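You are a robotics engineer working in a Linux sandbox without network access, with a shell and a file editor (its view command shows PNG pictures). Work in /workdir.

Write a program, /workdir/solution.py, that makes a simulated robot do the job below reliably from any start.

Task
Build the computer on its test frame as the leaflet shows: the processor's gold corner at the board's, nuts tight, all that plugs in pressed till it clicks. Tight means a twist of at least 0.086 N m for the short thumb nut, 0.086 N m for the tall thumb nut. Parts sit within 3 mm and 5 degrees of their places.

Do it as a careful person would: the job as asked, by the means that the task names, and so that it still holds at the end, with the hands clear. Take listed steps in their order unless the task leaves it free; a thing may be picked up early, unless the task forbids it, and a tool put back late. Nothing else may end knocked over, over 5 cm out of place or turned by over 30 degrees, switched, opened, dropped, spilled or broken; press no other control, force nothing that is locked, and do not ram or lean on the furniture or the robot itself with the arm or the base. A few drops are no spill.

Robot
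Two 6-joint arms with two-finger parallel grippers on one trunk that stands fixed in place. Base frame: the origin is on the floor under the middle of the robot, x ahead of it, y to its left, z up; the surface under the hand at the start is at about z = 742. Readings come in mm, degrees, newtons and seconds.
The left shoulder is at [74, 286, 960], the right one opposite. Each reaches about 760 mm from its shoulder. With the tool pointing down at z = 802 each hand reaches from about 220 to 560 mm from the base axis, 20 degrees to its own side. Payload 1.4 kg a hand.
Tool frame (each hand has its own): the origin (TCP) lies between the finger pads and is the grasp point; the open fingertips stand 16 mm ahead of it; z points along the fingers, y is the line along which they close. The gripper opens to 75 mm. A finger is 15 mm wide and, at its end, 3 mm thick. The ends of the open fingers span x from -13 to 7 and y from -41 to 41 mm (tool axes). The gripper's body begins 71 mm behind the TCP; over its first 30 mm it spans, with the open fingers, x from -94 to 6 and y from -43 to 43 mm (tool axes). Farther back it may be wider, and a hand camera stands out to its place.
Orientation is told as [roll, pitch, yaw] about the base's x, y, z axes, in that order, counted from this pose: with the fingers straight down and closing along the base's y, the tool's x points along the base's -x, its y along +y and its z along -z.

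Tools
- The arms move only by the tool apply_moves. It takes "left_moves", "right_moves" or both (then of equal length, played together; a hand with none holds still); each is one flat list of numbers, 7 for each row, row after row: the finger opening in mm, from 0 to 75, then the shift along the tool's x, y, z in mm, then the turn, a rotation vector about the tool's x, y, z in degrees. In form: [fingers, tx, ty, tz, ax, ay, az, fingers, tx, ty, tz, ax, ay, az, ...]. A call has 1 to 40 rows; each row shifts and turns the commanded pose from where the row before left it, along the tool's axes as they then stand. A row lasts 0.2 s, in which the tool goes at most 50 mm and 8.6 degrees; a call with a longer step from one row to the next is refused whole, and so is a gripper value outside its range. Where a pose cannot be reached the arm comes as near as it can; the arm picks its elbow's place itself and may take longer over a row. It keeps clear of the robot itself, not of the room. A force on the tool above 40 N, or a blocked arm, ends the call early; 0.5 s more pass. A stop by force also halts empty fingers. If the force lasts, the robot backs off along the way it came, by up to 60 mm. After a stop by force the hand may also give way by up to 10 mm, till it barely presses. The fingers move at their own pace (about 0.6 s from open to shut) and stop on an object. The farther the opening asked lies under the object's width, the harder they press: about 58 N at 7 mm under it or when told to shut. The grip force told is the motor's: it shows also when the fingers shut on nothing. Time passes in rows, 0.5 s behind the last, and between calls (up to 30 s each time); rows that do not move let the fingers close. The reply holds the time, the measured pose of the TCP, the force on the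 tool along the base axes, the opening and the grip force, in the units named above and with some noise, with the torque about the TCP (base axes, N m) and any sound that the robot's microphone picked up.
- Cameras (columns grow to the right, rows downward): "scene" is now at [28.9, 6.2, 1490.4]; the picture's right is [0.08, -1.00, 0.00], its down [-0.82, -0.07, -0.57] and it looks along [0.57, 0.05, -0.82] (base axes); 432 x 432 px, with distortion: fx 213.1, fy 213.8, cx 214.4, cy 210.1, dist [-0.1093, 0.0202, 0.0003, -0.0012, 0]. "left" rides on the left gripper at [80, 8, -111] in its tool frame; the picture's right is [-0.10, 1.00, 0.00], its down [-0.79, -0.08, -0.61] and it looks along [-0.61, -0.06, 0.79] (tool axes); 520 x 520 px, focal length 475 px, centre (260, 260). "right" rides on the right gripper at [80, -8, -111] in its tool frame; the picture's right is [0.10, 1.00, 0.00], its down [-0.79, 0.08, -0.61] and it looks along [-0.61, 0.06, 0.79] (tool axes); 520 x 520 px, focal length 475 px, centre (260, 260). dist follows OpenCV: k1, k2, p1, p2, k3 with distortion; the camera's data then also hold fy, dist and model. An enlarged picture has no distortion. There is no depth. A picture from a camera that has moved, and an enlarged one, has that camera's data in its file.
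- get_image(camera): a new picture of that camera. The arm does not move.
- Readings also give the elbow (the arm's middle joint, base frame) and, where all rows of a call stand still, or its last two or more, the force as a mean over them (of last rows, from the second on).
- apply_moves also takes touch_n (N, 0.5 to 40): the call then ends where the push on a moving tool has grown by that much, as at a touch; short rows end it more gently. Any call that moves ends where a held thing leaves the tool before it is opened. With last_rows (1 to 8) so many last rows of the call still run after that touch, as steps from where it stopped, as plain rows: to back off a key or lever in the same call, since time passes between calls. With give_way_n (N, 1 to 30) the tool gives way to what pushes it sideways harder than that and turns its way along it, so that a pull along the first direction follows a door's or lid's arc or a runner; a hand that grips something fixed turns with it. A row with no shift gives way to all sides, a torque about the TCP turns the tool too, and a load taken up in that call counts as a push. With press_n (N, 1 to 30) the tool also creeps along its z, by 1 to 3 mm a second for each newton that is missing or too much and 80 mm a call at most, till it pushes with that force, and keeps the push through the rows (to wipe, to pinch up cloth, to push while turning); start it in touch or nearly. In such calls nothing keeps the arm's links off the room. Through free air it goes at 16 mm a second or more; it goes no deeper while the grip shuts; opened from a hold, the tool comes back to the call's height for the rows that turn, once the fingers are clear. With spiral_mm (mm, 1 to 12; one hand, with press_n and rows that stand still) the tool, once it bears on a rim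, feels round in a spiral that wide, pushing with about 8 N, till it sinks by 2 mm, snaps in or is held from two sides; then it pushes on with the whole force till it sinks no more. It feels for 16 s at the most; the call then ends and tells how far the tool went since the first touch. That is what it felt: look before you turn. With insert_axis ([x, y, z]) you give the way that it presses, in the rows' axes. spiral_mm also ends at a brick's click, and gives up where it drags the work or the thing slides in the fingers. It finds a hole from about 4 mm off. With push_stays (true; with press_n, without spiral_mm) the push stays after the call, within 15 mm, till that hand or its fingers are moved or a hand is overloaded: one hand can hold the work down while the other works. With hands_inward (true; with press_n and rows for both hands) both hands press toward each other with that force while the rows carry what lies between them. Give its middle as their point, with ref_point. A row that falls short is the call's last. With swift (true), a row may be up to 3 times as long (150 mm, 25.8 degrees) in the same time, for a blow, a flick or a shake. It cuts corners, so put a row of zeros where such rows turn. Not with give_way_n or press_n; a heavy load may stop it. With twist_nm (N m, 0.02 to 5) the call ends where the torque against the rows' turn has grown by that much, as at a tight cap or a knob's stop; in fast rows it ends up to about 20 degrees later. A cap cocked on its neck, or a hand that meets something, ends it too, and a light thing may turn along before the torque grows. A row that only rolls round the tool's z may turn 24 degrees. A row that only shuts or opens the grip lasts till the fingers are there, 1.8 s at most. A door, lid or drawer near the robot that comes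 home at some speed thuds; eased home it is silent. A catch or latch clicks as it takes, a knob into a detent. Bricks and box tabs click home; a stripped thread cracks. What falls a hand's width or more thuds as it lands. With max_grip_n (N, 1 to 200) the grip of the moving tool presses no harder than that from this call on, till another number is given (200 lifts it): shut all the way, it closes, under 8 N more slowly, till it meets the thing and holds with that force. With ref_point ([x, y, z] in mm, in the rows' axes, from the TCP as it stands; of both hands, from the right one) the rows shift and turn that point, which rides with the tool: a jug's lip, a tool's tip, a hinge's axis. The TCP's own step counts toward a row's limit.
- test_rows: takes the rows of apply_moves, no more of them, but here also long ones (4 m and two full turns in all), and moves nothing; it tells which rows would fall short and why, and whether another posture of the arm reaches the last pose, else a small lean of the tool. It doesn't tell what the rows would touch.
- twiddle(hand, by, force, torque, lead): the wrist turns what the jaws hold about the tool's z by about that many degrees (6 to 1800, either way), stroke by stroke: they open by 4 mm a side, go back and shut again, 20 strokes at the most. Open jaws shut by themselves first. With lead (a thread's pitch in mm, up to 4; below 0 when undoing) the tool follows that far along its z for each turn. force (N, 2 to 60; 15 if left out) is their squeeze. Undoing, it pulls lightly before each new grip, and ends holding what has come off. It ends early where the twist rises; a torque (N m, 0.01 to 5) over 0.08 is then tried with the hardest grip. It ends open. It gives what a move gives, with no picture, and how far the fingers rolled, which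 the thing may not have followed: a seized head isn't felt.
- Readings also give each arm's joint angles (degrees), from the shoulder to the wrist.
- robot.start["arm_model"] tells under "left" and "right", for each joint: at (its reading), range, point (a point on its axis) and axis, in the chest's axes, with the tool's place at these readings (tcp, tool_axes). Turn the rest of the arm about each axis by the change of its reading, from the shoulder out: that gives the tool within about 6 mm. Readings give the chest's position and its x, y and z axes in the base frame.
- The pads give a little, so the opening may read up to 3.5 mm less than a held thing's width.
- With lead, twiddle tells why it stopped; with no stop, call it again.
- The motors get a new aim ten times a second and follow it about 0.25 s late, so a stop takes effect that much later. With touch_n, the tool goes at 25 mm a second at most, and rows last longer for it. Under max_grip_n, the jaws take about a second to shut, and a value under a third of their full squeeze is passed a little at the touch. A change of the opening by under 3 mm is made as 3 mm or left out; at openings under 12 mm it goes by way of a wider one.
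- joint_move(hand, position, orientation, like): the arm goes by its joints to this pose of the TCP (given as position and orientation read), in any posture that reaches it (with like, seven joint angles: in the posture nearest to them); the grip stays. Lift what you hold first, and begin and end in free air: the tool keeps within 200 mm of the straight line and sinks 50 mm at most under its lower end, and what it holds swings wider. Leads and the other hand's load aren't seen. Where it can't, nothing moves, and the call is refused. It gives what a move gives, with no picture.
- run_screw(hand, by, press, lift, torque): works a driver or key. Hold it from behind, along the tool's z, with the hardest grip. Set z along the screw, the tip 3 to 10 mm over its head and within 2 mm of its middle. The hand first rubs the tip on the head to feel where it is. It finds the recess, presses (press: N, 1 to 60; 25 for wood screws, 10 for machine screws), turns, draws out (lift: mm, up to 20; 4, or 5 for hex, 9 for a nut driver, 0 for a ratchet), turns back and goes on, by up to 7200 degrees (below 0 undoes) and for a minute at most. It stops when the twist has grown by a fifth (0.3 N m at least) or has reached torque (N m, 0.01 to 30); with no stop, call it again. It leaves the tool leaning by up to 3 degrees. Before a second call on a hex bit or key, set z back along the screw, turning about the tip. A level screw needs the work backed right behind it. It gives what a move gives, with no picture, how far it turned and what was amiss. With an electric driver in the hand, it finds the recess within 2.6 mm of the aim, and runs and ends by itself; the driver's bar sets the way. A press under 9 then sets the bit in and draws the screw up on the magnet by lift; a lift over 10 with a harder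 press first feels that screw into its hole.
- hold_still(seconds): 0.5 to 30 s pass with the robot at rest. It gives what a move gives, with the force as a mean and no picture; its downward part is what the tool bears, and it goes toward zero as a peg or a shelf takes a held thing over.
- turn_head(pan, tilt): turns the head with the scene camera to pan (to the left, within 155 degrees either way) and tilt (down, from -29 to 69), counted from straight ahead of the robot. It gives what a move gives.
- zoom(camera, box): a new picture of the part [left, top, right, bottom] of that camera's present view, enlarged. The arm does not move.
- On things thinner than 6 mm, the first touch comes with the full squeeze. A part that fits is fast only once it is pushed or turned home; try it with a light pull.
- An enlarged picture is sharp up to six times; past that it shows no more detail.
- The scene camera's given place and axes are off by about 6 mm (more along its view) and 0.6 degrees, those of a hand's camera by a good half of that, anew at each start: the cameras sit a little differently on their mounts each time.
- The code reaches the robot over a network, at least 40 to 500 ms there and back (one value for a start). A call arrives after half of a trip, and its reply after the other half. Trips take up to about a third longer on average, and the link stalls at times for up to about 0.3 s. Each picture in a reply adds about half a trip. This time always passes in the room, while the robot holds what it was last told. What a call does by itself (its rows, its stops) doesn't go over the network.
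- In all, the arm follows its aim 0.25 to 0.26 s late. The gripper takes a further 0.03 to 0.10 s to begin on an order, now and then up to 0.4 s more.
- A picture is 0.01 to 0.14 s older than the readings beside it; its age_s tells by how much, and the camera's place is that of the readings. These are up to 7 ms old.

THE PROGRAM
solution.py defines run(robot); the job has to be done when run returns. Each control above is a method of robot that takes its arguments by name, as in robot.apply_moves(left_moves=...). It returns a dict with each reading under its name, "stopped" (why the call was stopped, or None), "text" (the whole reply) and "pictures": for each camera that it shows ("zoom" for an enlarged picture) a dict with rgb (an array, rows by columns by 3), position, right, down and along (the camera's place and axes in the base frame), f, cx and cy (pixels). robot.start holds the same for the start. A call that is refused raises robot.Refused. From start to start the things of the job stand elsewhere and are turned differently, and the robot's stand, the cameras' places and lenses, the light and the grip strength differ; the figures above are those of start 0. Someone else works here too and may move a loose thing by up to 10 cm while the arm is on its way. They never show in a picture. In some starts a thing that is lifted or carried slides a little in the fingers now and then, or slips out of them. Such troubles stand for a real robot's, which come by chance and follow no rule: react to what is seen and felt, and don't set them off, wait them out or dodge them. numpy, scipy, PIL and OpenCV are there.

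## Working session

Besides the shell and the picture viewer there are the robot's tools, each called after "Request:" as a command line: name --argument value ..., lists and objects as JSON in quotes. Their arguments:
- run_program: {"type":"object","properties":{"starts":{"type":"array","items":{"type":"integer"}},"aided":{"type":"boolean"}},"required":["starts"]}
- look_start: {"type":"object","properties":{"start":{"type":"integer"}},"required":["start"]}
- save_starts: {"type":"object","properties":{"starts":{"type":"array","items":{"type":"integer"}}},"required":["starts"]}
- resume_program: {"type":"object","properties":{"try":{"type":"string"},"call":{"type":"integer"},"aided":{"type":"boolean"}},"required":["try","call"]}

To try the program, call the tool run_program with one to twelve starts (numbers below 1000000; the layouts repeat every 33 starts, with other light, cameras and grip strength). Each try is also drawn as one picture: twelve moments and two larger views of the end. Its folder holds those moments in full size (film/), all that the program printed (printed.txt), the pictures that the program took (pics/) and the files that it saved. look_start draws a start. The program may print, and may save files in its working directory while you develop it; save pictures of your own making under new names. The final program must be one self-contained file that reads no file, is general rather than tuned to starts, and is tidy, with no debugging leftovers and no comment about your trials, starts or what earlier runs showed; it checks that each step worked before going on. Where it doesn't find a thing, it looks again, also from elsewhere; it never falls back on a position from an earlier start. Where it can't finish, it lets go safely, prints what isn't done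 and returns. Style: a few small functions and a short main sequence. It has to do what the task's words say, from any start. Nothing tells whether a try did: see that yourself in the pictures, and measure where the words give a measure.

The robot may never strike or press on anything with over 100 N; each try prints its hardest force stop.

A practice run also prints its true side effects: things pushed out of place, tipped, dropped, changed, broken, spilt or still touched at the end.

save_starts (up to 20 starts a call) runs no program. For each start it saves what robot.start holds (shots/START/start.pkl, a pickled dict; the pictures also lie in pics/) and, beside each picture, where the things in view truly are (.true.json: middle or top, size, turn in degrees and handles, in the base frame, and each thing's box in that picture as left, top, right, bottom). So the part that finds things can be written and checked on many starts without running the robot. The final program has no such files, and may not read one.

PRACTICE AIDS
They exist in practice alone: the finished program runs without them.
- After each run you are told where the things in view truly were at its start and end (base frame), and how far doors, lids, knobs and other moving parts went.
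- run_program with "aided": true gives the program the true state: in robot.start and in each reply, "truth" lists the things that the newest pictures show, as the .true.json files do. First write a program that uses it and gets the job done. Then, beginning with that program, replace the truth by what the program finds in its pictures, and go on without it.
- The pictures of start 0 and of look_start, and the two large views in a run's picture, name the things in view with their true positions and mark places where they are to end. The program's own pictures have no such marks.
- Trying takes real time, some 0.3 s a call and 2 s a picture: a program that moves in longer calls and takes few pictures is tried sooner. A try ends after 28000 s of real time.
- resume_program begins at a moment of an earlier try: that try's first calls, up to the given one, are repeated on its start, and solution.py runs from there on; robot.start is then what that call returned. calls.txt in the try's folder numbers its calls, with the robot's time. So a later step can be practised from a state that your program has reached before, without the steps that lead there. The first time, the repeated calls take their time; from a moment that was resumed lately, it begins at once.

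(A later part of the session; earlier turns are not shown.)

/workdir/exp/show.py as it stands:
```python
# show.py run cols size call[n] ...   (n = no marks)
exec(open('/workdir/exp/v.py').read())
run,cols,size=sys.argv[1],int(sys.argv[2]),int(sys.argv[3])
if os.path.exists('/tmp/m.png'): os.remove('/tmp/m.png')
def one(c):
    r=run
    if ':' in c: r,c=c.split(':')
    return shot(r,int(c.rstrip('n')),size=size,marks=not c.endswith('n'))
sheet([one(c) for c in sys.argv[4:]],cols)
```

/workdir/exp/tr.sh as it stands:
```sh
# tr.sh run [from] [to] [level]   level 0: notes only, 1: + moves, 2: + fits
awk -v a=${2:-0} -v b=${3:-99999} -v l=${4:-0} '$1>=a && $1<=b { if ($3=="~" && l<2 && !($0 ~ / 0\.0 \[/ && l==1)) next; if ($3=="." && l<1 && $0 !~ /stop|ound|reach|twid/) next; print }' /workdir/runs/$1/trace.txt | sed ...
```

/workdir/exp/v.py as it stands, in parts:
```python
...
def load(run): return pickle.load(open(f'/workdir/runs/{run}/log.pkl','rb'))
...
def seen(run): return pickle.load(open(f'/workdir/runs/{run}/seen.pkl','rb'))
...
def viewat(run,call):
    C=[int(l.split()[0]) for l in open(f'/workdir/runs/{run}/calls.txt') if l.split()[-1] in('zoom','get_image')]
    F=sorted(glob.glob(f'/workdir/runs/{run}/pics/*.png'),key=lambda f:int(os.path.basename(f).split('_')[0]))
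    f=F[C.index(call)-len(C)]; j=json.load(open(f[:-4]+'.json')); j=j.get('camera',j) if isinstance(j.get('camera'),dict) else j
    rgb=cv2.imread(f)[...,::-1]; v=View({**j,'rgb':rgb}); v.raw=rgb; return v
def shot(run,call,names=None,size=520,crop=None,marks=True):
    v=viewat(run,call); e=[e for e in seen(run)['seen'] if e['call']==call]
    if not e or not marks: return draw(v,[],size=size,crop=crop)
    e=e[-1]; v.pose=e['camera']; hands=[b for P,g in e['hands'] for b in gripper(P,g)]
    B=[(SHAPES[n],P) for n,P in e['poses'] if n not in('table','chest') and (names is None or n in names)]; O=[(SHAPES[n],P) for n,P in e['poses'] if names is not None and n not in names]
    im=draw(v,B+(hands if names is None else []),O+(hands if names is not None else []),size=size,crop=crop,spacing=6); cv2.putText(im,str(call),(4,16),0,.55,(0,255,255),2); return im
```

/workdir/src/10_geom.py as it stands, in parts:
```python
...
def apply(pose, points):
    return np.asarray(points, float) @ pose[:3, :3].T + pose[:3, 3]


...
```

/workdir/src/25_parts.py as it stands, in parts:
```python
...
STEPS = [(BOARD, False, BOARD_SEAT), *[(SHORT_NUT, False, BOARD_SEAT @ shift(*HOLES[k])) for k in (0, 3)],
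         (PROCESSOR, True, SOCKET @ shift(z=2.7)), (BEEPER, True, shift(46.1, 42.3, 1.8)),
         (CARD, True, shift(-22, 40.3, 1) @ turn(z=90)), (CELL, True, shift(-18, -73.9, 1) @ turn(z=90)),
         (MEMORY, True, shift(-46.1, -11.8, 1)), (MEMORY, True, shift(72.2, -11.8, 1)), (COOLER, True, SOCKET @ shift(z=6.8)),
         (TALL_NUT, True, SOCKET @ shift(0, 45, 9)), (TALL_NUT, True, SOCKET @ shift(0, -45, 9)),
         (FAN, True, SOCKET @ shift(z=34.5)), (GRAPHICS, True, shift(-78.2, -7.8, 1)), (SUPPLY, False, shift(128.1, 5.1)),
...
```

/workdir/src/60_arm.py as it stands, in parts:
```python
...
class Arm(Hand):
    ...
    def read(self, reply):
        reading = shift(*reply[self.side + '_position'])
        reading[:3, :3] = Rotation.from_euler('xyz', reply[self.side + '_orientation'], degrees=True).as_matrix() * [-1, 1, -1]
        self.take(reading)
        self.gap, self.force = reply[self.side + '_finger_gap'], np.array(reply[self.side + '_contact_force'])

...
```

Request:
run_program --starts '[0,4,7]' --aided true

```text
start 0: the program ran to its end; ended at 698 s after 413 calls; force stops 0; side effects: wpc cell on the floor; wpc memory0 is still touched; picture: runs/016_start0/film.png
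truly, at the start (base frame, mm): test frame middle [434.0, 8.0, 758.0], turned -88.0 degrees; main board middle [531.0, 303.0, 779.0], turned -87.0 degrees; processor middle [304.0, 235.0, 758.0], turned 3.0 degrees; finned cooler middle [246.0, 104.0, 759.0], turned -43.0 degrees; power supply middle [370.0, -347.0, 788.0], turned -89.0 degrees; tall thumb nut middle [427.0, 414.0, 752.0], turned 89.0 degrees; memory module middle [434.0, -189.0, 766.0], turned -91.0 degrees; solid state drive middle [579.0, -192.0, 798.0], turned -91.0 degrees; aerial middle [592.0, -298.0, 802.0], turned -91.0 degrees; tall thumb nut middle [386.0, 284.0, 754.0], turned -167.0 degrees; memory module middle [433.0, -231.0, 766.0], turned -91.0 degrees; solid state drive middle [578.0, -237.0, 798.0], turned -91.0 degrees; aerial middle [591.0, -353.0, 802.0], turned -91.0 degrees; graphics card middle [432.0, -278.0, 782.0], turned -91.0 degrees; cooler fan middle [298.0, -266.0, 755.0], turned -143.0 degrees; beeper middle [614.0, 121.0, 748.0], turned -38.0 degrees
truly, at the end (base frame, mm): test frame middle [420.0, 26.0, 758.0], turned -88.0 degrees; main board middle [424.0, 66.0, 779.0], turned -88.0 degrees; processor middle [413.0, 54.0, 769.0], turned -88.0 degrees; finned cooler middle [246.0, 104.0, 759.0], turned -43.0 degrees; power supply middle [369.0, -346.0, 788.0], turned -89.0 degrees; tall thumb nut middle [427.0, 414.0, 752.0], turned 83.0 degrees; memory module middle [415.0, 112.0, 786.0], turned -88.0 degrees; solid state drive middle [578.0, -192.0, 798.0], turned -91.0 degrees; aerial middle [591.0, -297.0, 802.0], turned -91.0 degrees; short thumb nut middle [496.0, 144.0, 778.0], turned -72.0 degrees; tall thumb nut middle [387.0, 284.0, 754.0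], turned -167.0 degrees; solid state drive middle [577.0, -237.0, 798.0], turned -91.0 degrees; aerial middle [590.0, -352.0, 802.0], turned -91.0 degrees; graphics card middle [432.0, -278.0, 782.0], turned -91.0 degrees; clock cell middle [161.0, 497.0, 2.0], turned -130.0 degrees; wireless card middle [464.0, 89.0, 779.0], turned 92.0 degrees
2 the short thumb nut is not where it was
6 the coin cell did not go into its seat
7 the memory module did not go into its seat
e "solution.py", line 961, in lift
    self.glide(goal)
    ~~~~~~~~~~^^^^^^
  File "solution.py", line 948, in glide
    self.move(self.line(*poses), free)
    ~~~~~~~~~^^^^^^^^^^^^^^^^^^^^^^^^^
  File "solution.py", line 941, in move
    self.follow(aims)
    ~~~~~~~~~~~^^^^^^
  File "solution.py", line 920, in follow
    return self.bench.play({self: self.steps(aims)}, **options)
           ~~~~~~~~~~~~~~~^^^^^^^^^^^^^^^^^^^^^^^^^^^^^^^^^^^^^
  File "solution.py", line 1062, in play
    raise Trouble(reply['stopped'] or 'a pose was out of reach')
<run_path>.Trouble: a pose was out of reach

start 4: the program ran to its end; ended at 459 s after 207 calls; force stops 0; side effects: none; picture: runs/016_start4/film.png
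truly, at the start (base frame, mm): test frame middle [582.0, 9.0, 758.0], turned -86.0 degrees; main board middle [636.0, 289.0, 779.0], turned -90.0 degrees; processor middle [405.0, 235.0, 758.0], turned 0.0 degrees; finned cooler middle [372.0, -214.0, 765.0], turned 169.0 degrees; power supply middle [561.0, -352.0, 788.0], turned -90.0 degrees; short thumb nut middle [346.0, 404.0, 750.0], turned 168.0 degrees; tall thumb nut middle [511.0, 365.0, 769.0], turned -90.0 degrees; memory module middle [546.0, -190.0, 766.0], turned -90.0 degrees; solid state drive middle [691.0, -190.0, 798.0], turned -90.0 degrees; aerial middle [706.0, -295.0, 802.0], turned -90.0 degrees; short thumb nut middle [322.0, 272.0, 750.0], turned -63.0 degrees; tall thumb nut middle [492.0, 292.0, 755.0], turned -11.0 degrees; memory module middle [546.0, -232.0, 766.0], turned -90.0 degrees; solid state drive middle [691.0, -235.0, 798.0], turned -90.0 degrees; aerial middle [706.0, -350.0, 802.0], turned -90.0 degrees; graphics card middle [546.0, -280.0, 782.0], turned -90.0 degrees
truly, at the end (base frame, mm): test frame middle [438.0, 19.0, 758.0], turned -87.0 degrees; main board middle [442.0, 58.0, 779.0], turned -87.0 degrees; processor middle [431.0, 33.0, 771.0], turned -89.0 degrees; finned cooler middle [372.0, -214.0, 765.0], turned 169.0 degrees; power supply middle [561.0, -352.0, 788.0], turned -90.0 degrees; short thumb nut middle [512.0, 138.0, 778.0], turned 82.0 degrees; memory module middle [546.0, -190.0, 766.0], turned -90.0 degrees; solid state drive middle [691.0, -190.0, 798.0], turned -90.0 degrees; aerial middle [706.0, -295.0, 802.0], turned -90.0 degrees; short thumb nut middle [322.0, 272.0, 750.0], turned -63.0 degrees; memory module middle [546.0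, -232.0, 766.0], turned -90.0 degrees; solid state drive middle [691.0, -235.0, 798.0], turned -90.0 degrees; aerial middle [706.0, -350.0, 802.0], turned -90.0 degrees; graphics card middle [546.0, -280.0, 782.0], turned -90.0 degrees; cooler fan middle [426.0, -330.0, 755.0], turned 87.0 degrees; boot stick middle [513.0, 235.0, 773.0], turned -90.0 degrees
2 the short thumb nut is not where it was
3 stopped in row 2 (left hand): the held thing left the tool; the comman
e "solution.py", line 961, in lift
    self.glide(goal)
    ~~~~~~~~~~^^^^^^
  File "solution.py", line 948, in glide
    self.move(self.line(*poses), free)
    ~~~~~~~~~^^^^^^^^^^^^^^^^^^^^^^^^^
  File "solution.py", line 941, in move
    self.follow(aims)
    ~~~~~~~~~~~^^^^^^
  File "solution.py", line 920, in follow
    return self.bench.play({self: self.steps(aims)}, **options)
           ~~~~~~~~~~~~~~~^^^^^^^^^^^^^^^^^^^^^^^^^^^^^^^^^^^^^
  File "solution.py", line 1062, in play
    raise Trouble(reply['stopped'] or 'a pose was out of reach')
<run_path>.Trouble: a pose was out of reach

start 7: the program ran to its end; ended at 86 s after 39 calls; force stops 0; side effects: wpc frame is still touched; picture: runs/016_start7/film.png
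truly, at the start (base frame, mm): test frame middle [552.0, 3.0, 758.0], turned -90.0 degrees; main board middle [576.0, 278.0, 779.0], turned -91.0 degrees; processor middle [346.0, 227.0, 758.0], turned -1.0 degrees; finned cooler middle [316.0, -231.0, 765.0], turned 175.0 degrees; power supply middle [485.0, -353.0, 788.0], turned -91.0 degrees; tall thumb nut middle [402.0, 392.0, 753.0], turned 104.0 degrees; memory module middle [472.0, -192.0, 766.0], turned -91.0 degrees; solid state drive middle [617.0, -194.0, 798.0], turned -91.0 degrees; aerial middle [631.0, -299.0, 802.0], turned -91.0 degrees; short thumb nut middle [363.0, 346.0, 755.0], turned -94.0 degrees; tall thumb nut middle [467.0, 325.0, 754.0], turned -172.0 degrees; memory module middle [472.0, -234.0, 766.0], turned -91.0 degrees; solid state drive middle [617.0, -239.0, 798.0], turned -91.0 degrees; aerial middle [630.0, -354.0, 802.0], turned -91.0 degrees; graphics card middle [471.0, -281.0, 782.0], turned -91.0 degrees; cooler fan middle [335.0, -346.0, 755.0], turned -91.0 degrees
truly, at the end (base frame, mm): test frame middle [378.0, 13.0, 758.0], turned -89.0 degrees; main board middle [576.0, 278.0, 779.0], turned -91.0 degrees; processor middle [346.0, 227.0, 758.0], turned -1.0 degrees; finned cooler middle [316.0, -231.0, 765.0], turned 175.0 degrees; power supply middle [485.0, -353.0, 788.0], turned -91.0 degrees; memory module middle [472.0, -192.0, 766.0], turned -91.0 degrees; solid state drive middle [617.0, -194.0, 798.0], turned -91.0 degrees; aerial middle [631.0, -299.0, 802.0], turned -91.0 degrees; solid state drive middle [617.0, -239.0, 798.0], turned -91.0 degrees; aerial middle [630.0, -354.0, 802.0], turned -91.0 degrees; cooler fan middle [335.0, -346.0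, 755.0], turned -91.0 degrees; board holder middle [491.0, 280.0, 752.0], turned -91.0 degrees; card holder middle [481.0, -277.0, 757.0], turned -91.0 degrees
^^^^^^^^^^^^^
  File "solution.py", line 975, in push
    return self.follow(np.linspace(self.aim, self.joints_at(pose) + self.bias + self.lead(force, point), 5)[1:])
           ~~~~~~~~~~~^^^^^^^^^^^^^^^^^^^^^^^^^^^^^^^^^^^^^^^^^^^^^^^^^^^^^^^^^^^^^^^^^^^^^^^^^^^^^^^^^^^^^^^^^^
  File "solution.py", line 920, in follow
    return self.bench.play({self: self.steps(aims)}, **options)
           ~~~~~~~~~~~~~~~^^^^^^^^^^^^^^^^^^^^^^^^^^^^^^^^^^^^^
  File "solution.py", line 1062, in play
    raise Trouble(reply['stopped'] or 'a pose was out of reach')
<run_path>.Trouble: a pose was out of reach
```

```bash
cd /workdir && W=230 bash exp/tr.sh 016_start0 0 999 0 | grep -v "STATE\|lag\|pecked" | head -70; echo; W=330 bash exp/tr.sh 016_start7 36 999 1
```

```text
16 t11 handles [-20 24 0] [((10.5), array([-144 , 95.9, 21.7]), 15), ((14.1), array([78.1, -51.1, 28.3]), 5)]
38 t78 STEP 0 main board
38 t78 way [('left', (44.7), array([10.8, -11.7, 17.4]), 5)] 1.64 [427.1 68.6 764.6]
49 t97 grasp off [-0.5 -0.6 2.3 0 0.3 -0.1]
52 t101 sag [7.9 0.2 11.5 0 -2.3 0.2] [18.8 6 33.6 2.1 -5.5 -0]
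57 t108 off [-3.6 -1.6 10 -0.1 0.1 0]
61 t112 off [-0.6 0.6 0.3 0 -0.2 -0]
66 t116 seated [-0.3 0.5 -0.3 -0.1 0.4 -0.1]
66 t116 STEP 1 short thumb nut
72 t130 way [('left', (16), array([13.4, 0 , 24.3]), 36)] 4.88 [500 145.5 764.7]
80 t144 grasp off [0.1 0.7 1.1 0 0 -0]
82 t146 sag [-1.5 -0.9 0.8 -0.3 0.3 0.2] [-13.8 -13.7 29.7 -4.6 5.4 1.9]
87 t155 off [0.7 -0.9 11.3 -0.2 0 0]
91 t160 off [0.6 0.4 3 -0.1 -0.2 0.1]
96 t165 seated [0 0.6 3.4 -0.1 0.3 8.5]
96 t165 tighten 2.53 left
104 t212  twidd l n0 p[497.4 143.9 789.4] F[-0.8 0.6 -0.1] g14.4 fingers rolled: 163.0 strokes: 5 stopped: the arm has no room for the strokes
104 t212 twiddled [-1.2 3 4.7 1]
106 t235  twidd l n0 p[496.1 141 788] F[1.2 0.6 -1] g14.4 fingers rolled: 3.0 strokes: 3 stopped: the arm has no room for the strokes
106 t235 twiddled [-2.9 5.2 3.3 1]
108 t265  twidd l n0 p[480.7 148.5 782.4] F[0.4 -0.4 0.6] g0.0 fingers rolled: 1.0 strokes: 1 stopped: the grip shut on nothing
108 t265 twiddled [11.5 16.1 -2.2 1]
111 t267 STEP 2 short thumb nut
118 t286 way [('left', (16), array([0 , 0 , -1.3]), 1)] 9.44 [305 281 768.2]
121 t310 FAILED 2 the short thumb nut is not where it was
126 t315 STEP 3 processor
126 t315 way [('left', (37), array([0 , 0 , 18.8]), 0)] 2.69 [416.2 56.9 766.4]
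133 t326 grasp off [0.6 0.7 -0.4 -0.2 -0.1 0.1]
135 t329 sag [-0.6 -0.5 -1.4 0 0.3 0.1] [14.1 -8.6 13.5 -2.9 -3 -0]
140 t338 off [-2.1 -0.7 7.3 -0.3 0.5 -0.1]
144 t342 off [-0.4 0.2 1 1.2 0 0.2]
145 t344 pressed 5 [-1.3 0.4 0.2 0.5 0.5 -0.2] [-7.4 3.9 4.4]
146 t345 pressed 10 [-1.5 0.8 -0.4 0.2 0.4 -0.2] [-5.3 2.1 8.5]
147 t346 pressed 15 [-1.3 0.6 -0.9 0.2 0.4 -0.3] [0.2 -1.7 13.6]
148 t348 pressed 20 [-1.2 0.4 -1.5 0.2 0.4 -0.3] [3.5 -1.9 18.6]
149 t349 pressed 25 [-1.5 -0.2 -2.1 0.2 0.5 -0.3] [1.9 -1.6 23.9]
150 t351 pressed 30 [-2.6 -1.3 -3.6 -0.2 0.7 -0.3] [-1.5 -0.4 28.3]
155 t355 seated [0.6 0.3 0.1 0 0.3 0]
155 t355 STEP 4 beeper
161 t368 way [('left', (12), array([12.5, 0 , 11.5]), 40)] 9.44 [273 -111 748]
168 t384 grasp off [-0.2 -0.7 1.3 0 0.1 0]
170 t386 sag [-0.3 0.1 0.6 0.2 -0.3 -0.1] [40.7 -14.7 64.4 -4 -11 -0.9]
179 t398 way [('right', (12), array([11.7, 0 , 18.2]), 35)] 4.57 [471.6 24 765.7]
191 t420 grasp off [1.1 0.2 3.4 -0.1 -0.3 0]
193 t423 sag [0.8 1.7 0.3 0.2 -0.1 -0.1] [3.3 -14.8 33.1 -6.3 -0.1 2.4]
198 t432 off [1.9 -1.5 7.9 -1.2 -0.5 -0.2]
203 t437 off [-1.2 5.1 2.2 0.7 0.6 -0.3]
204 t439 pressed 5 [-1.6 2.5 -0.9 0.3 0.7 0.1] [3.6 2.4 2.9]
205 t441 pressed 10 [-1.5 1.5 -2.2 0.2 0.7 0.3] [1.3 0.9 8.3]
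206 t442 pressed 15 [-0.1 0.3 -3.8 0.2 0.5 0.4] [1 0.6 14.1]
207 t443 pressed 20 [2.3 -1.5 -6.1 -0.4 -0.3 0.4] [-0.8 -0.7 17.6]
208 t445 pressed 25 [2.6 -2.7 -7.5 -0.3 -0.6 0.7] [1.1 -0.7 23.2]
209 t446 pressed 30 [4.9 -4.5 -13 -0.8 -1.2 0.8] [1.5 -0.9 26.8]
214 t451 seated [-0.6 4 -0.6 1.4 0.6 0.2]
214 t451 STEP 5 wireless card
214 t451 way [('left', (3.3), array([0 , -1.4, 36.2]), 5)] 0.96 [467.8 91.4 764.9]
224 t471 grasp off [0.5 -0.4 0.6 0.1 -0.1 0]
226 t473 sag [-2.2 -0.6 -1.7 0 0.5 -0.1] [13.4 -3.5 15.4 -1.3 -3.3 -0]
231 t482 off [-2.8 -0.5 7.4 0.1 0.4 -0]
238 t489 off [-0.2 -0.3 8.2 0.1 0.3 0]
244 t496 off [-0.3 0.4 8.1 0.4 0 -0.1]
250 t502 off [-0.1 1 11.3 0.5 -0.3 -0.1]
256 t509 off [0.4 0.2 4.2 0.2 0.1 0]
259 t512 off [-1.1 -2 7.4 -0.3 0.4 -0]
262 t514 off [0.5 0.4 4.8 0.4 -0.1 -0.4]
267 t520 off [-0.3 -0.6 9.8 -0.3 1 -0.1]
271 t524 off [0.2 0.1 2.5 0.2 0 -0.1]
272 t526 pressed 5 [1.1 -0.8 1.7 -0.2 -0.1 -0.2] [-2.6 0.2 4]
273 t528 pressed 10 [0.8 -1.3 0.6 -0.4 -0.1 -0.1] [-2 1 8.9]
274 t529 pressed 15 [0.9 -1.6 -2.5 -0.4 -0.3 -0.2] [-2.6 0.8 13.3]

36 t82  l n4 p[348.6 120.7 768.8] F[11.7 -0.9 -0.1] g8.8 r n4 p[363.5 -56.7 776.9] F[8.6 -0.3 1.6] g14.0
36 t82 lag [-5.5 2.9 0] [-0.9 -2.6 0] [-9 1.4 0] [-8.2 -0.4 0]
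37 t83  l n4 p[330.5 122 768.6] F[11.8 -2.3 0.5] g8.8 r n4 p[345.4 -55 777.1] F[9.3 -0.6 1.1] g14.0
37 t83 lag [-5.7 2.8 0] [-1 -3.1 0] [-9.3 1.5 0] [-8.2 -0.5 0]
38 t85  l n4 p[310.7 123 768.7] F[11.2 -2.3 -2.2] g8.8 r n4 p[324.7 -53.8 776.4] F[7.2 2.1 -0.8] g14.0
38 t85 lag [-4 2.9 0] [1.6 -3.1 0] [-9.5 1.7 0] [-8.1 -0.7 0]
39 t86  l n4 p[309.4 122.8 768.3] F[6.7 -0.4 0.5] g8.5 left hand out of reach, approached as far as the arm can: row 1 (row 1: the arm would meet the other arm; short by 7.0 mm and 1.0 degrees)
```

```bash
cd /workdir && W=200 bash exp/tr.sh 016_start0 275 999 0 | grep -v "STATE\|lag\|pecked\| off" | head -40; grep -c . runs/016_start0/trace.txt; grep -i "sound\|click" runs/016_start*/trace.txt | cut -c1-250 | head; grep -n "^10[2-8] \|^9[89] " runs/016_start0/trace.txt | grep -v "~" | cut -c1-260;  W=200 bash exp/tr.sh 016_start4 60 999 0 | grep -v "STATE\|lag"
```

```text
275 t531 pressed 20 [1.1 -2.4 -3.1 -0.6 -0.3 -0.2] [-5 3.6 17.5]
276 t532 pressed 25 [1.2 -2.6 -3.6 -0.8 -0.3 -0.2] [0 0.1 22.8]
277 t534 pressed 30 [-0.1 -4.7 -5.5 -1.2 -0.3 -0.2] [-0.1 -0.5 26.1]
282 t538 seated [0.8 -0.9 -0.5 0.8 0.4 -0]
282 t538 STEP 6 coin cell
282 t538 way [('left', (3.2), array([0 , 0 , 28.3]), 0)] 0.9 [353.8 85.2 765.1]
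293 t557 sag [0.1 -0.2 -1.1 -0.2 0.4 0.1] [12.7 -2.8 15.8 -1.4 -3.3 0]
349 t618 FAILED 6 the coin cell did not go into its seat
357 t631 STEP 7 memory module
357 t631 way [('right', (5.9), array([0 , -8.2, 42.1]), 30)] 1.92 [414.8 119.4 764.9]
368 t645 sag [1 0.6 1.8 0.4 -0.3 -0.2] [34.2 11.6 31.8 3.1 -8.2 0.1]
411 t696 FAILED 7 the memory module did not go into its seat
413 t698  l n2 p[147.3 514 1028.4] F[-3.5 -3.9 -4.4] g74.2 left hand out of reach, approached as far as the arm can: row 2 (row 2: joint 4 at its end (1 is at the shoulder); short by 12.0 mm and 0.0 d
700
161:102 t175    . apply l n1 p[499.3 147.9 795.2] F[ 0.3 -0.6  1.2] g25.6 left joints allow a turn about the tool's z of: [180.0, -50.0]
162:103 t176    . apply l n1 p[499.4 145.6 796.5] F[-5.5  1.3 -1.2] g25.6 left joints allow a turn about the tool's z of: [180.0, -50.0]
163:104 t212    . twidd l n0 p[497.4 143.9 789.4] F[-0.8  0.6 -0.1] g14.4 fingers rolled: 163.0 strokes: 5 stopped: the arm has no room for the strokes
164:104 t212   twiddled [-1.2  3.   4.7  1. ]
166:106 t235    . twidd l n0 p[496.1 141.  788. ] F[ 1.2  0.6 -1. ] g14.4 fingers rolled: 3.0 strokes: 3 stopped: the arm has no room for the strokes
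167:106 t235   twiddled [-2.9  5.2  3.3  1. ]
169:108 t265    . twidd l n0 p[480.7 148.5 782.4] F[ 0.4 -0.4  0.6] g0.0 fingers rolled: 1.0 strokes: 1 stopped: the grip shut on nothing
170:108 t265   twiddled [11.5 16.1 -2.2  1. ]
76 t144 STEP 0 main board
76 t144 way [('left', (44.7), array([12 , -3.5, 18]), 25)] 2.95 [440.4 58.6 764.7]
85 t160 grasp off [-0.2 -0.5 -0.6 0.1 0.3 -0]
88 t165 sag [11.5 -0.4 17 -0.1 -3.5 0.1] [33.4 0.1 57.1 0.1 -9.9 -0]
93 t170 off [0 1 10 0.2 -0.5 0.1]
94 t172 pecked [-0.8 -1 0 0 0.3 0]
95 t172 off [-0.4 -0.8 0 -0.2 0.3 0.1]
100 t176 seated [0.2 -1.1 -0.7 0.2 0.1 0.2]
100 t176 STEP 1 short thumb nut
106 t188 way [('left', (10), array([11.9, 0 , -2.7]), 15), ('right', (16), array([-9.1, -5.2, 27.5]), 124)] 7.87 [510.8 137.9 764.9]
113 t200 grasp off [0.7 -0.8 0.3 0.2 -0.1 -0.3]
115 t202 sag [0.5 0.3 -0.9 -0.2 0.1 0.1] [27.4 11.6 19.9 2.9 -6 0]
124 t221 pass off [-0.2 -0.2 0.4 -0.3 -0.4 0.4]
133 t240 off [-1.1 3.8 17.6 -10.8 -0.2 -0.3]
135 t244 pecked [-1 2.1 4 0.3 0.6 0.2]
136 t244 off [-1.8 -4.1 6.3 1 0.7 -0.6]
137 t247 pecked [-1.1 2.6 5.8 0.5 0.6 0.1]
138 t248 pecked [-1.5 2.5 5.9 0.6 0.5 -0.1]
139 t249 pecked [-2.6 2 6.2 0.6 0.8 0.1]
141 t250 off [1.7 0.9 8.3 -0.3 -0.2 -0.2]
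143 t253 pecked [-1.6 -0.3 4.5 0.3 0.4 0]
144 t253 off [-0.3 1.4 6.3 0.4 0.5 -0.2]
145 t255 pecked [-0.5 -0.4 5.2 0 0 0.3]
146 t257 pecked [-0.2 -1.4 2.9 -0.1 -0.1 -0]
147 t257 off [0.2 -0.9 3.4 0 -0.1 -0.2]
152 t262 seated [0.4 0 2.8 -0.3 0.1 -3.9]
152 t262 tighten 1.06 left
162 t322  twidd l n0 p[507.2 135.2 790.5] F[9.2 -3.4 0] g14.4 fingers rolled: 163.0 strokes: 5 stopped: the arm has no room for the strokes
162 t322 twiddled [2.2 -1.8 6.8 1]
164 t351  twidd l n0 p[501.4 135 780.2] F[-4.2 1.7 0] g14.4 fingers rolled: 3.0 strokes: 3 stopped: the arm has no room for the strokes
164 t351 twiddled [-5.8 -3 -3.7 1]
166 t374  twidd l n0 p[498.8 129.4 779.6] F[0.6 -1.4 0] g11.5 fingers rolled: 3.0 strokes: 3 stopped: the arm has no room for the strokes
166 t374 twiddled [-5.5 -10.9 -4.3 1]
169 t377 STEP 2 short thumb nut
177 t404 way [('left', (16), array([10.1, 0 , 25.1]), 45)] 3.4 [362.6 9.5 764.8]
182 t424 FAILED 2 the short thumb nut is not where it was
187 t429 STEP 3 processor
187 t429 way [('left', (37), array([0 , 0 , 18.8]), 0)] 2.57 [425.5 45.9 766.5]
195 t441 grasp off [-0.5 0.1 0.6 -0.2 -0.1 0]
197 t444 sag [1 -0.4 0.3 0.3 0 -0.1] [18 -8.8 22.1 -3 -4.3 -0]
201 t453  l n2 p[423.7 46 794.6] F[0.7 0.3 -0.2] g0.0 stopped in row 2 (left hand): the held thing left the tool; the commanded pose is now the measured one
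201 t453 FAILED 3 stopped in row 2 (left hand): the held thing left the tool; the commanded pose is now the measured one
207 t458  r n2 p[150.1 -516.2 1031.3] F[-0.1 1.3 -1.8] g74.6 right hand out of reach, approached as far as the arm can: row 2 (row 2: joint 4 at its end (1 is at the shoulder); short by 6.0 mm and 0.0
```

```bash
cd /workdir && cat > exp/tt.py <<'EOF'
# tt.py run name from to : truth of a thing
import sys,pickle,numpy as np
T=pickle.load(open(f'/workdir/runs/{sys.argv[1]}/seen.pkl','rb'))['truth']; last=None
for n in T:
    if sys.argv[2] in n:
        for c,t in T[n]:
            if int(sys.argv[3])<=c<=int(sys.argv[4]):
                s=' '.join(f'{k}={v}' for k,v in t.items() if k not in('name','box','camera','pictures') and 'box' not in k)
                if s!=last: print(c,s[:int(sys.argv[5]) if len(sys.argv)>5 else 150])
                last=s
EOF
python exp/tt.py 016_start0 "short" 94 111 300; python exp/tt.py 016_start4 "short" 150 169; python exp/tt.py 016_start4 proc 190 207;  W=200 bash exp/tr.sh 016_start4 195 201 2; python exp/show.py 016_start0 3 400 92 95 105 143 154 213
```

```text
94 centre=[496.0, 144.0, 778.0] size=[16.0, 16.0, 20.0] yaw=129.0 tilt=0 foot_top_z=[768.0, 788.0]
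104 centre=[496.0, 144.0, 778.0] size=[16.0, 16.0, 20.0] yaw=-29.0 tilt=0 foot_top_z=[768.0, 788.0]
106 centre=[496.0, 144.0, 778.0] size=[16.0, 16.0, 20.0] yaw=-27.0 tilt=0 foot_top_z=[768.0, 788.0]
108 centre=[496.0, 144.0, 778.0] size=[16.0, 16.0, 20.0] yaw=-72.0 tilt=0 foot_top_z=[768.0, 788.0]
150 centre=[512.0, 138.0, 778.0] size=[16.0, 16.0, 20.0] yaw=-52.0 tilt=0 foot_top_z=[768.0, 788.0]
150 centre=[322.0, 272.0, 750.0] size=[16.0, 16.0, 20.0] yaw=-63.0 tilt=90 foot_top_z=[742.0, 758.0]
151 centre=[512.0, 138.0, 778.0] size=[16.0, 16.0, 20.0] yaw=-52.0 tilt=0 foot_top_z=[768.0, 788.0]
151 centre=[322.0, 272.0, 750.0] size=[16.0, 16.0, 20.0] yaw=-63.0 tilt=90 foot_top_z=[742.0, 758.0]
152 centre=[512.0, 138.0, 778.0] size=[16.0, 16.0, 20.0] yaw=-52.0 tilt=0 foot_top_z=[768.0, 788.0]
152 centre=[322.0, 272.0, 750.0] size=[16.0, 16.0, 20.0] yaw=-63.0 tilt=90 foot_top_z=[742.0, 758.0]
153 centre=[512.0, 138.0, 778.0] size=[16.0, 16.0, 20.0] yaw=-52.0 tilt=0 foot_top_z=[768.0, 788.0]
153 centre=[322.0, 272.0, 750.0] size=[16.0, 16.0, 20.0] yaw=-63.0 tilt=90 foot_top_z=[742.0, 758.0]
154 centre=[512.0, 138.0, 778.0] size=[16.0, 16.0, 20.0] yaw=-52.0 tilt=0 foot_top_z=[768.0, 788.0]
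154 centre=[322.0, 272.0, 750.0] size=[16.0, 16.0, 20.0] yaw=-63.0 tilt=90 foot_top_z=[742.0, 758.0]
155 centre=[512.0, 138.0, 778.0] size=[16.0, 16.0, 20.0] yaw=-52.0 tilt=0 foot_top_z=[768.0, 788.0]
155 centre=[322.0, 272.0, 750.0] size=[16.0, 16.0, 20.0] yaw=-63.0 tilt=90 foot_top_z=[742.0, 758.0]
156 centre=[512.0, 138.0, 778.0] size=[16.0, 16.0, 20.0] yaw=-52.0 tilt=0 foot_top_z=[768.0, 788.0]
156 centre=[322.0, 272.0, 750.0] size=[16.0, 16.0, 20.0] yaw=-63.0 tilt=90 foot_top_z=[742.0, 758.0]
157 centre=[512.0, 138.0, 778.0] size=[16.0, 16.0, 20.0] yaw=-52.0 tilt=0 foot_top_z=[768.0, 788.0]
157 centre=[322.0, 272.0, 750.0] size=[16.0, 16.0, 20.0] yaw=-63.0 tilt=90 foot_top_z=[742.0, 758.0]
158 centre=[512.0, 138.0, 778.0] size=[16.0, 16.0, 20.0] yaw=-52.0 tilt=0 foot_top_z=[768.0, 788.0]
158 centre=[322.0, 272.0, 750.0] size=[16.0, 16.0, 20.0] yaw=-63.0 tilt=90 foot_top_z=[742.0, 758.0]
159 centre=[512.0, 138.0, 778.0] size=[16.0, 16.0, 20.0] yaw=-52.0 tilt=0 foot_top_z=[768.0, 788.0]
159 centre=[322.0, 272.0, 750.0] size=[16.0, 16.0, 20.0] yaw=-63.0 tilt=90 foot_top_z=[742.0, 758.0]
160 centre=[512.0, 138.0, 778.0] size=[16.0, 16.0, 20.0] yaw=-52.0 tilt=0 foot_top_z=[768.0, 788.0]
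160 centre=[322.0, 272.0, 750.0] size=[16.0, 16.0, 20.0] yaw=-63.0 tilt=90 foot_top_z=[742.0, 758.0]
161 centre=[512.0, 138.0, 778.0] size=[16.0, 16.0, 20.0] yaw=-52.0 tilt=0 foot_top_z=[768.0, 788.0]
161 centre=[322.0, 272.0, 750.0] size=[16.0, 16.0, 20.0] yaw=-63.0 tilt=90 foot_top_z=[742.0, 758.0]
162 centre=[512.0, 138.0, 778.0] size=[16.0, 16.0, 20.0] yaw=148.0 tilt=0 foot_top_z=[768.0, 788.0]
162 centre=[322.0, 272.0, 750.0] size=[16.0, 16.0, 20.0] yaw=-63.0 tilt=90 foot_top_z=[742.0, 758.0]
163 centre=[512.0, 138.0, 778.0] size=[16.0, 16.0, 20.0] yaw=148.0 tilt=0 foot_top_z=[768.0, 788.0]
163 centre=[322.0, 272.0, 750.0] size=[16.0, 16.0, 20.0] yaw=-63.0 tilt=90 foot_top_z=[742.0, 758.0]
164 centre=[512.0, 138.0, 778.0] size=[16.0, 16.0, 20.0] yaw=149.0 tilt=0 foot_top_z=[768.0, 788.0]
164 centre=[322.0, 272.0, 750.0] size=[16.0, 16.0, 20.0] yaw=-63.0 tilt=90 foot_top_z=[742.0, 758.0]
165 centre=[512.0, 138.0, 778.0] size=[16.0, 16.0, 20.0] yaw=149.0 tilt=0 foot_top_z=[768.0, 788.0]
165 centre=[322.0, 272.0, 750.0] size=[16.0, 16.0, 20.0] yaw=-63.0 tilt=90 foot_top_z=[742.0, 758.0]
166 centre=[512.0, 138.0, 778.0] size=[16.0, 16.0, 20.0] yaw=128.0 tilt=0 foot_top_z=[768.0, 788.0]
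166 centre=[322.0, 272.0, 750.0] size=[16.0, 16.0, 20.0] yaw=-63.0 tilt=90 foot_top_z=[742.0, 758.0]
167 centre=[512.0, 138.0, 778.0] size=[16.0, 16.0, 20.0] yaw=128.0 tilt=0 foot_top_z=[768.0, 788.0]
167 centre=[322.0, 272.0, 750.0] size=[16.0, 16.0, 20.0] yaw=-63.0 tilt=90 foot_top_z=[742.0, 758.0]
168 centre=[512.0, 138.0, 778.0] size=[16.0, 16.0, 20.0] yaw=82.0 tilt=0 foot_top_z=[768.0, 788.0]
168 centre=[322.0, 272.0, 750.0] size=[16.0, 16.0, 20.0] yaw=-63.0 tilt=90 foot_top_z=[742.0, 758.0]
169 centre=[512.0, 138.0, 778.0] size=[16.0, 16.0, 20.0] yaw=82.0 tilt=0 foot_top_z=[768.0, 788.0]
169 centre=[322.0, 272.0, 750.0] size=[16.0, 16.0, 20.0] yaw=-63.0 tilt=90 foot_top_z=[742.0, 758.0]
190 centre=[405.0, 235.0, 758.0] size=[38.0, 38.0, 4.0] yaw=0.0 tilt=0 foot_top_z=[756.0, 760.0]
196 centre=[405.0, 235.0, 758.0] size=[38.0, 38.0, 4.0] yaw=-1.0 tilt=0 foot_top_z=[756.0, 761.0]
197 centre=[404.0, 235.0, 802.0] size=[38.0, 38.0, 4.0] yaw=-1.0 tilt=0 foot_top_z=[800.0, 805.0]
198 centre=[431.0, 43.0, 790.0] size=[38.0, 38.0, 4.0] yaw=-87.0 tilt=0 foot_top_z=[788.0, 792.0]
199 centre=[430.0, 43.0, 790.0] size=[38.0, 38.0, 4.0] yaw=-87.0 tilt=1 foot_top_z=[787.0, 792.0]
201 centre=[431.0, 33.0, 771.0] size=[38.0, 38.0, 4.0] yaw=-89.0 tilt=5 foot_top_z=[767.0, 775.0]
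195 t441  l n1 p[399.1 236.2 775.5] F[-0.5 0 -1.3] g47.7
195 t441 grasp off [-0.5 0.1 0.6 -0.2 -0.1 0]
196 t443  l n1 p[399.3 235.9 775.4] F[1.2 -0.9 -0.2] g34.9
197 t444  l n4 p[398.3 236.2 820] F[0 -0.5 -1.9] g34.9
197 t444 sag [1 -0.4 0.3 0.3 0 -0.1] [18 -8.8 22.1 -3 -4.3 -0]
198 t450  l n26 p[425.3 42.5 807.3] F[-8 6.2 0.5] g34.9
199 t450 ~ 199 main board 0.66 [0.9 -0.7 0.4 0.2 -0.1 -0.2] 0.2s
199 t450 ~ 199 frame 0.55 [-0.2 0.3 -0.5 0.3 0.1 0] 0.2s
200 t450 ~ 200 processor 0.44 [1.5 0.1 0.2 0.5 0.1 -0.2] 0.3s
201 t453  l n2 p[423.7 46 794.6] F[0.7 0.3 -0.2] g0.0 stopped in row 2 (left hand): the held thing left the tool; the commanded pose is now the measured one
201 t453 FAILED 3 stopped in row 2 (left hand): the held thing left the tool; the commanded pose is now the measured oneTraceback (most recent call last):
  File "/workdir/exp/show.py", line 9, in <module>
    sheet([one(c) for c in sys.argv[4:]],cols)
           ~~~^^^
  File "/workdir/exp/show.py", line 8, in one
    return shot(r,int(c.rstrip('n')),size=size,marks=not c.endswith('n'))
  File "<string>", line 106, in shot
  File "<string>", line 103, in viewat
ValueError: 92 is not in list
```

View /tmp/m.png

```text
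The path /tmp/m.png does not exist. Please provide a valid path.
```

```bash
cd /workdir && cat > exp/tt.py <<'EOF'
# tt.py run name from to : truth of a thing (changes only)
import sys,pickle,numpy as np
T=pickle.load(open(f'/workdir/runs/{sys.argv[1]}/seen.pkl','rb'))['truth']; last=[]; out=[]
for n in T:
    if sys.argv[2] in n:
        for c,t in T[n]:
            s='%s y%d t%d'%([int(v) for v in t['centre']],t['yaw'],t['tilt'])
            if int(sys.argv[3])<=c<=int(sys.argv[4]) and s not in last[-2:]: out.append('%d:%s'%(c,s.replace(', ',','))); last.append(s)
print(' | '.join(out[:40]))
EOF
sed -i 's/    f=F\[C.index(call)-len(C)\]/    call=max(c for c in C if c<=call); f=F[C.index(call)-len(C)]/; s/    v=viewat(run,call); e=/    call=max(int(l.split()[0]) for l in open(f"\/workdir\/runs\/{run}\/calls.txt") if l.split()[-1] in("zoom","get_image") and int(l.split()[0])<=call); v=viewat(run,call); e=/' exp/v.py
W=100 bash exp/tr.sh 016_start0 226 272 0 | grep "pecked\| off" | awk '{printf "%s %s %s %s %s| ",$1,substr($3,1,1),$4,$5,$6}'; echo; echo;  W=100 bash exp/tr.sh 016_start0 293 349 0 | grep "pecked\| off" | awk '{printf "%s %s %s %s %s| ",$1,substr($3,1,1),$4,$5,$6}'; echo; echo; W=100 bash exp/tr.sh 016_start0 368 411 0 | grep "pecked\| off" | awk '{printf "%s %s %s %s %s| ",$1,substr($3,1,1),$4,$5,$6}'; python exp/show.py 016_start0 3 400 154 213 244 281 304 380
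```

```text
231 o [-2.8 -0.5 7.4| 233 p [-0.7 0.3 4.2| 234 p [-0.2 0.1 3.7| 235 p [0.1 0.2 3.8| 236 p [-1.1 0.5 5.2| 238 o [-0.2 -0.3 8.2| 239 p [1.3 1.1 5| 240 p [-1.7 1.1 4| 241 p [-0.2 0.4 3.7| 242 p [0.2 0.1 3.8| 244 o [-0.3 0.4 8.1| 245 p [0 0.5 4.9| 246 p [0.2 -0.7 3.6| 247 p [1.3 -0.4 3.6| 248 p [-0.1 0.1 4.3| 250 o [-0.1 1 11.3| 253 p [-0.4 -0.5 4.1| 254 p [1.3 0.8 4.8| 255 p [0.1 -0.7 3.5| 256 o [0.4 0.2 4.2| 257 p [1.4 -0.4 4.8| 259 o [-1.1 -2 7.4| 261 p [-1.2 0 3.1| 262 o [0.5 0.4 4.8| 263 p [1.3 -0.3 4.3| 264 p [1.3 0.2 4.9| 265 p [0.8 0.3 4.2| 267 o [-0.3 -0.6 9.8| 268 p [2.7 -1.6 3.8| 269 p [2.3 -1.6 4| 270 p [1.4 -1.2 2.1| 271 o [0.2 0.1 2.5| 

299 o [-1.7 0.7 10.3| 301 p [0.5 -0.1 5.2| 302 p [-0.3 0.7 5| 303 p [0.9 -0.2 5| 304 p [0 0.7 5| 306 o [0.7 0.1 6.5| 309 p [-0.2 0.3 5| 310 p [0.6 0.3 4.4| 311 p [0.9 0.3 4.4| 312 p [1.1 0.3 4.4| 314 o [1.1 0.1 5| 316 p [1.7 0.6 2.9| 317 o [1.1 0.1 4.9| 318 p [2.8 -1.1 4.9| 319 p [2 -0.6 4.8| 320 p [1.6 -0.4 4.7| 322 o [1.2 0.1 5| 324 p [2 -0.2 1.8| 325 o [1.3 0 4.7| 326 p [1.7 0.4 3.2| 327 o [1.4 0.1 3.8| 328 p [2.8 -1.7 3.6| 329 p [3.5 -1.1 3.7| 331 o [1.2 0.1 4.9| 334 p [2.3 -0.1 4.4| 335 p [2.8 -0.6 1.5| 336 o [1.3 0 4.5| 337 p [2.7 -0.4 2.4| 338 o [1.3 0 4.6| 339 p [1.9 0.4 4.3| 341 o [1.3 0.1 4.9| 344 p [1.6 -0.3 2.9| 345 o [1.3 0 4.2| 346 p [1.9 0.7 3.6| 347 p [1.5 0.5 3| 348 o [1.2 0 5| 349 p [2.8 0.3 5.2| 

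373 o [-2.9 1.4 13.9| 375 p [-2 1.1 2.6| 376 p [-1.2 1.3 2.8| 377 p [-1.7 0.9 2.2| 378 o [-0.4 4.2 4.8| 379 p [0.1 1.7 5.7| 381 o [0.4 1.4 8| 382 p [-0.3 2 4.2| 383 p [0.4 2.3 3.7| 384 p [-0.2 0 3.8| 385 p [0.7 2.1 3.3| 387 o [-0.6 1.5 9| 388 p [0.6 1 4.5| 389 p [-0.2 0.2 3.4| 390 p [1 0.5 3| 391 p [0.1 -0.5 3.5| 393 o [0 0.1 4.2| 396 p [-1.8 -1 3.5| 397 p [0.1 1.2 3.9| 398 p [-0.8 -0.9 3.6| 399 p [0.8 1 3.3| 401 o [0.9 0.8 8.4| 402 p [0.6 2.3 5.2| 403 p [-0.7 1.2 4.1| 404 p [0.9 1 4.4| 405 p [-0.6 0.1 4.1| 407 o [-0.6 1.3 9| 408 p [-1.1 0 4.4| 409 p [0 1 3.1| 410 p [-1.2 -1.4 3.3| 411 p [1.2 -0.8 3.1| 
```

View /tmp/m.png

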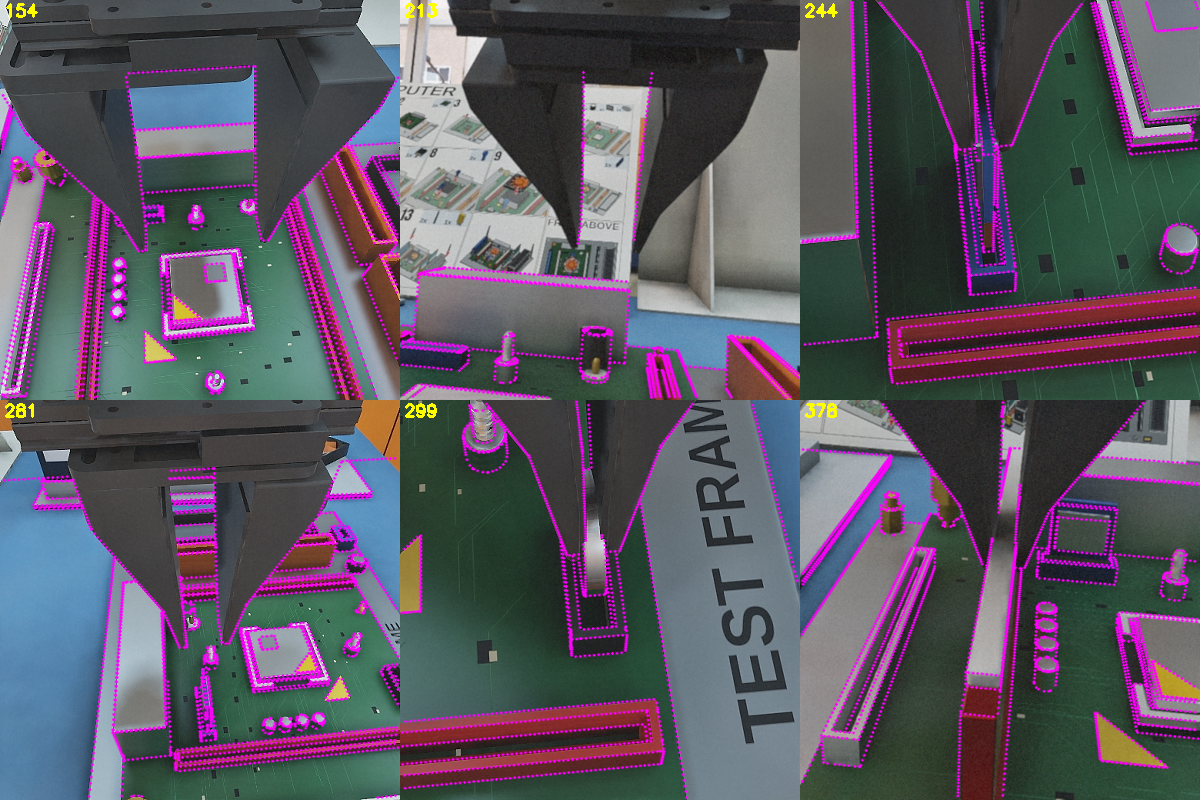

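```bash
cd /workdir && grep " \. " runs/016_start*/trace.txt | sed -e 's/.* g[0-9.]*//' -e 's/[a-z]* joints allow[^]]*]//' | sed 's/[0-9.]\+/N/g' | sort | uniq -c | sort -rn | cut -c1-150 | head; grep -i "thud\|heard\|micro" runs/016_start0/trace.txt | cut -c1-200 | head -5; cat > exp/te.py <<'EOF'
# te.py run name from to : error of the estimate (est - truth) of a part's middle, less the board's
exec(open('/workdir/exp/v.py').read())
S=seen(sys.argv[1]); K={k.name:k for k,_,_ in STEPS}; out={}
def err(e,name):
    tn={'coin cell':'clock cell'}.get(name,name); ts=[t for c,t in S['truth'].get(tn,[]) if c==e['call']]
    if not ts: return None
    ps=[apply(P,K[name].middle) for n,P in e['poses'] if n==name]
    if name==e['name']: ps=[apply(e['pose'],K[name].middle)]
    return min((p-t['centre'] for p in ps for t in ts),key=norm)
b=np.zeros(3)
for e in S['seen']:
    x=err(e,'main board')
    if x is not None and e['name']=='main board': b=.7*b+.3*x
    if sys.argv[2] in e['name'] and int(sys.argv[3])<=e['call']<=int(sys.argv[4]):
        x=err(e,e['name'])
        if x is not None: out[e['call']]='%d s%.2f %s'%(e['call'],e['support'] or 0,np.round(x-b,1))
print(' | '.join(out.values()).replace('  ',' '),'board',b)
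EOF
python exp/te.py 016_start0 beeper 155 214; python exp/te.py 016_start0 card 214 282;  python exp/te.py 016_start0 cell 282 320; python exp/te.py 016_start0 memory 357 400; python exp/te.py 016_start4 short 100 152; python exp/tt.py 016_start0 beeper 193 214
```

```text
    388  
     11   right joints allow a turn about the tool's z of: [N, -N]
     10   right joints allow a turn about the tool's z of: [N, N]
      5  fingers rolled: N strokes: N stopped: the arm has no room for the strokes
      3 runs/N_startN/traceNtxt:N tN    N turn_
      3 
      1 rip shut on nothing
      1  right hand out of reach, approached as far as the arm can: row N (row N: joint N at its end (N is at the shoulder); short by N mm and N degre
      1  left hand out of reach, approached as far as the arm can: row N (row N: the arm would meet the other arm; short by N mm and N degrees) 
      1  left hand out of reach, approached as far as the arm can: row N (row N: joint N at its end (N is at the shoulder); short by N mm and N degree
274 t529    . apply l n4 p[466.7  92.7 798.3] F[-2.6  0.8 13.3] g2.6 left joints allow a turn about the tool's z of: [50.0, -180.0] heard: snap
352 t627    . apply l n1 p[ 147.4  514.5 1000.2] F[-0.1 -0.7  0.1] g74.2 left joints allow a turn about the tool's z of: [90.0, -150.0] heard: thud, thud
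161 s0.55 [ 0.2 0. -0.5] | 164 s0.44 [ 0.2 0.2 -0.2] | 166 s0.38 [ 0.2 0.2 -0.2] | 168 s0.33 [ 0.2 0.2 -0.3] | 173 s0.38 [-0.  1.4 -0.1] | 179 s0.45 [1.2 2.1 0.6] | 183 s0.55 [-0.2 0.5 0.4] | 185 s0.46 [-0.4 1.5 0.7] | 188 s0.45 [0.5 1.1 0.7] | 196 s0.48 [ 0. -0.3 -0.7] | 198 s0.64 [-2.5 0.4 -0.7] | 203 s0.65 [-1.3 0.5 -0.5] | 214 s0.00 [-4. -2.7 -0.3] board [ 3.43  2.45 -0.06]
 board [ 3.43  2.45 -0.06]
297 s0.56 [-0.2 0.8 1.6] | 299 s0.55 [-0.  0.2 0.9] | 306 s0.53 [0.6 1.3 1.3] | 314 s0.54 [-0.1 2.3 -0.7] | 317 s0.53 [0.2 1.1 1. ] board [ 3.43  2.45 -0.06]
360 s0.56 [-2. -1.4 0.7] | 362 s0.39 [ 0.7 -0.9 0. ] | 365 s0.37 [-3.2 -0.6 0.9] | 371 s0.47 [-6. -2.2 -0.1] | 373 s0.50 [-5.2 -1.1 0. ] | 378 s0.55 [-5.6 -0.8 1.8] | 381 s0.57 [-5.3 -0.  2.1] | 387 s0.58 [-5.6 0.3 2. ] | 393 s0.61 [-4.3 -0.6 1.2] board [ 3.43  2.45 -0.06]
106 s0.57 [-3.  1.3 -0.3] | 109 s0.38 [-2.3 0.8 -0.4] | 111 s0.38 [-2.5 1. -0.4] | 113 s0.00 [-2.5 1. -0.4] | 117 s0.38 [-0.8 1.3 -0.1] | 120 s0.44 [ 0.5 0.9 -0.3] | 122 s0.46 [ 0.6 0.8 -0.3] | 124 s0.49 [ 0.6 0.9 -0.3] | 131 s0.00 [-1.5 2. -2.9] | 133 s0.75 [ 0.8 1.4 -1.3] | 136 s0.74 [-3.7 0.1 -0.6] | 141 s0.77 [-4.5 -0.1 -0.5] | 144 s0.77 [-6.5 -0.7 -0.5] | 147 s0.78 [-5.4 -1. -0.3] | 152 s0.58 [-1.3 -0.6 -1.1] board [-5.48  0.38  0.54]
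193:[270,-112,792] y-179 t90 | 194:[468,21,802] y175 t2 | 197:[469,19,782] y175 t0 | 199:[473,21,785] y175 t2 | 200:[472,21,782] y176 t2 | 201:[474,23,778] y175 t3 | 202:[474,22,776] y175 t3 | 204:[473,23,774] y175 t3 | 210:[473,23,774] y176 t3 | 211:[475,24,773] y176 t15
```

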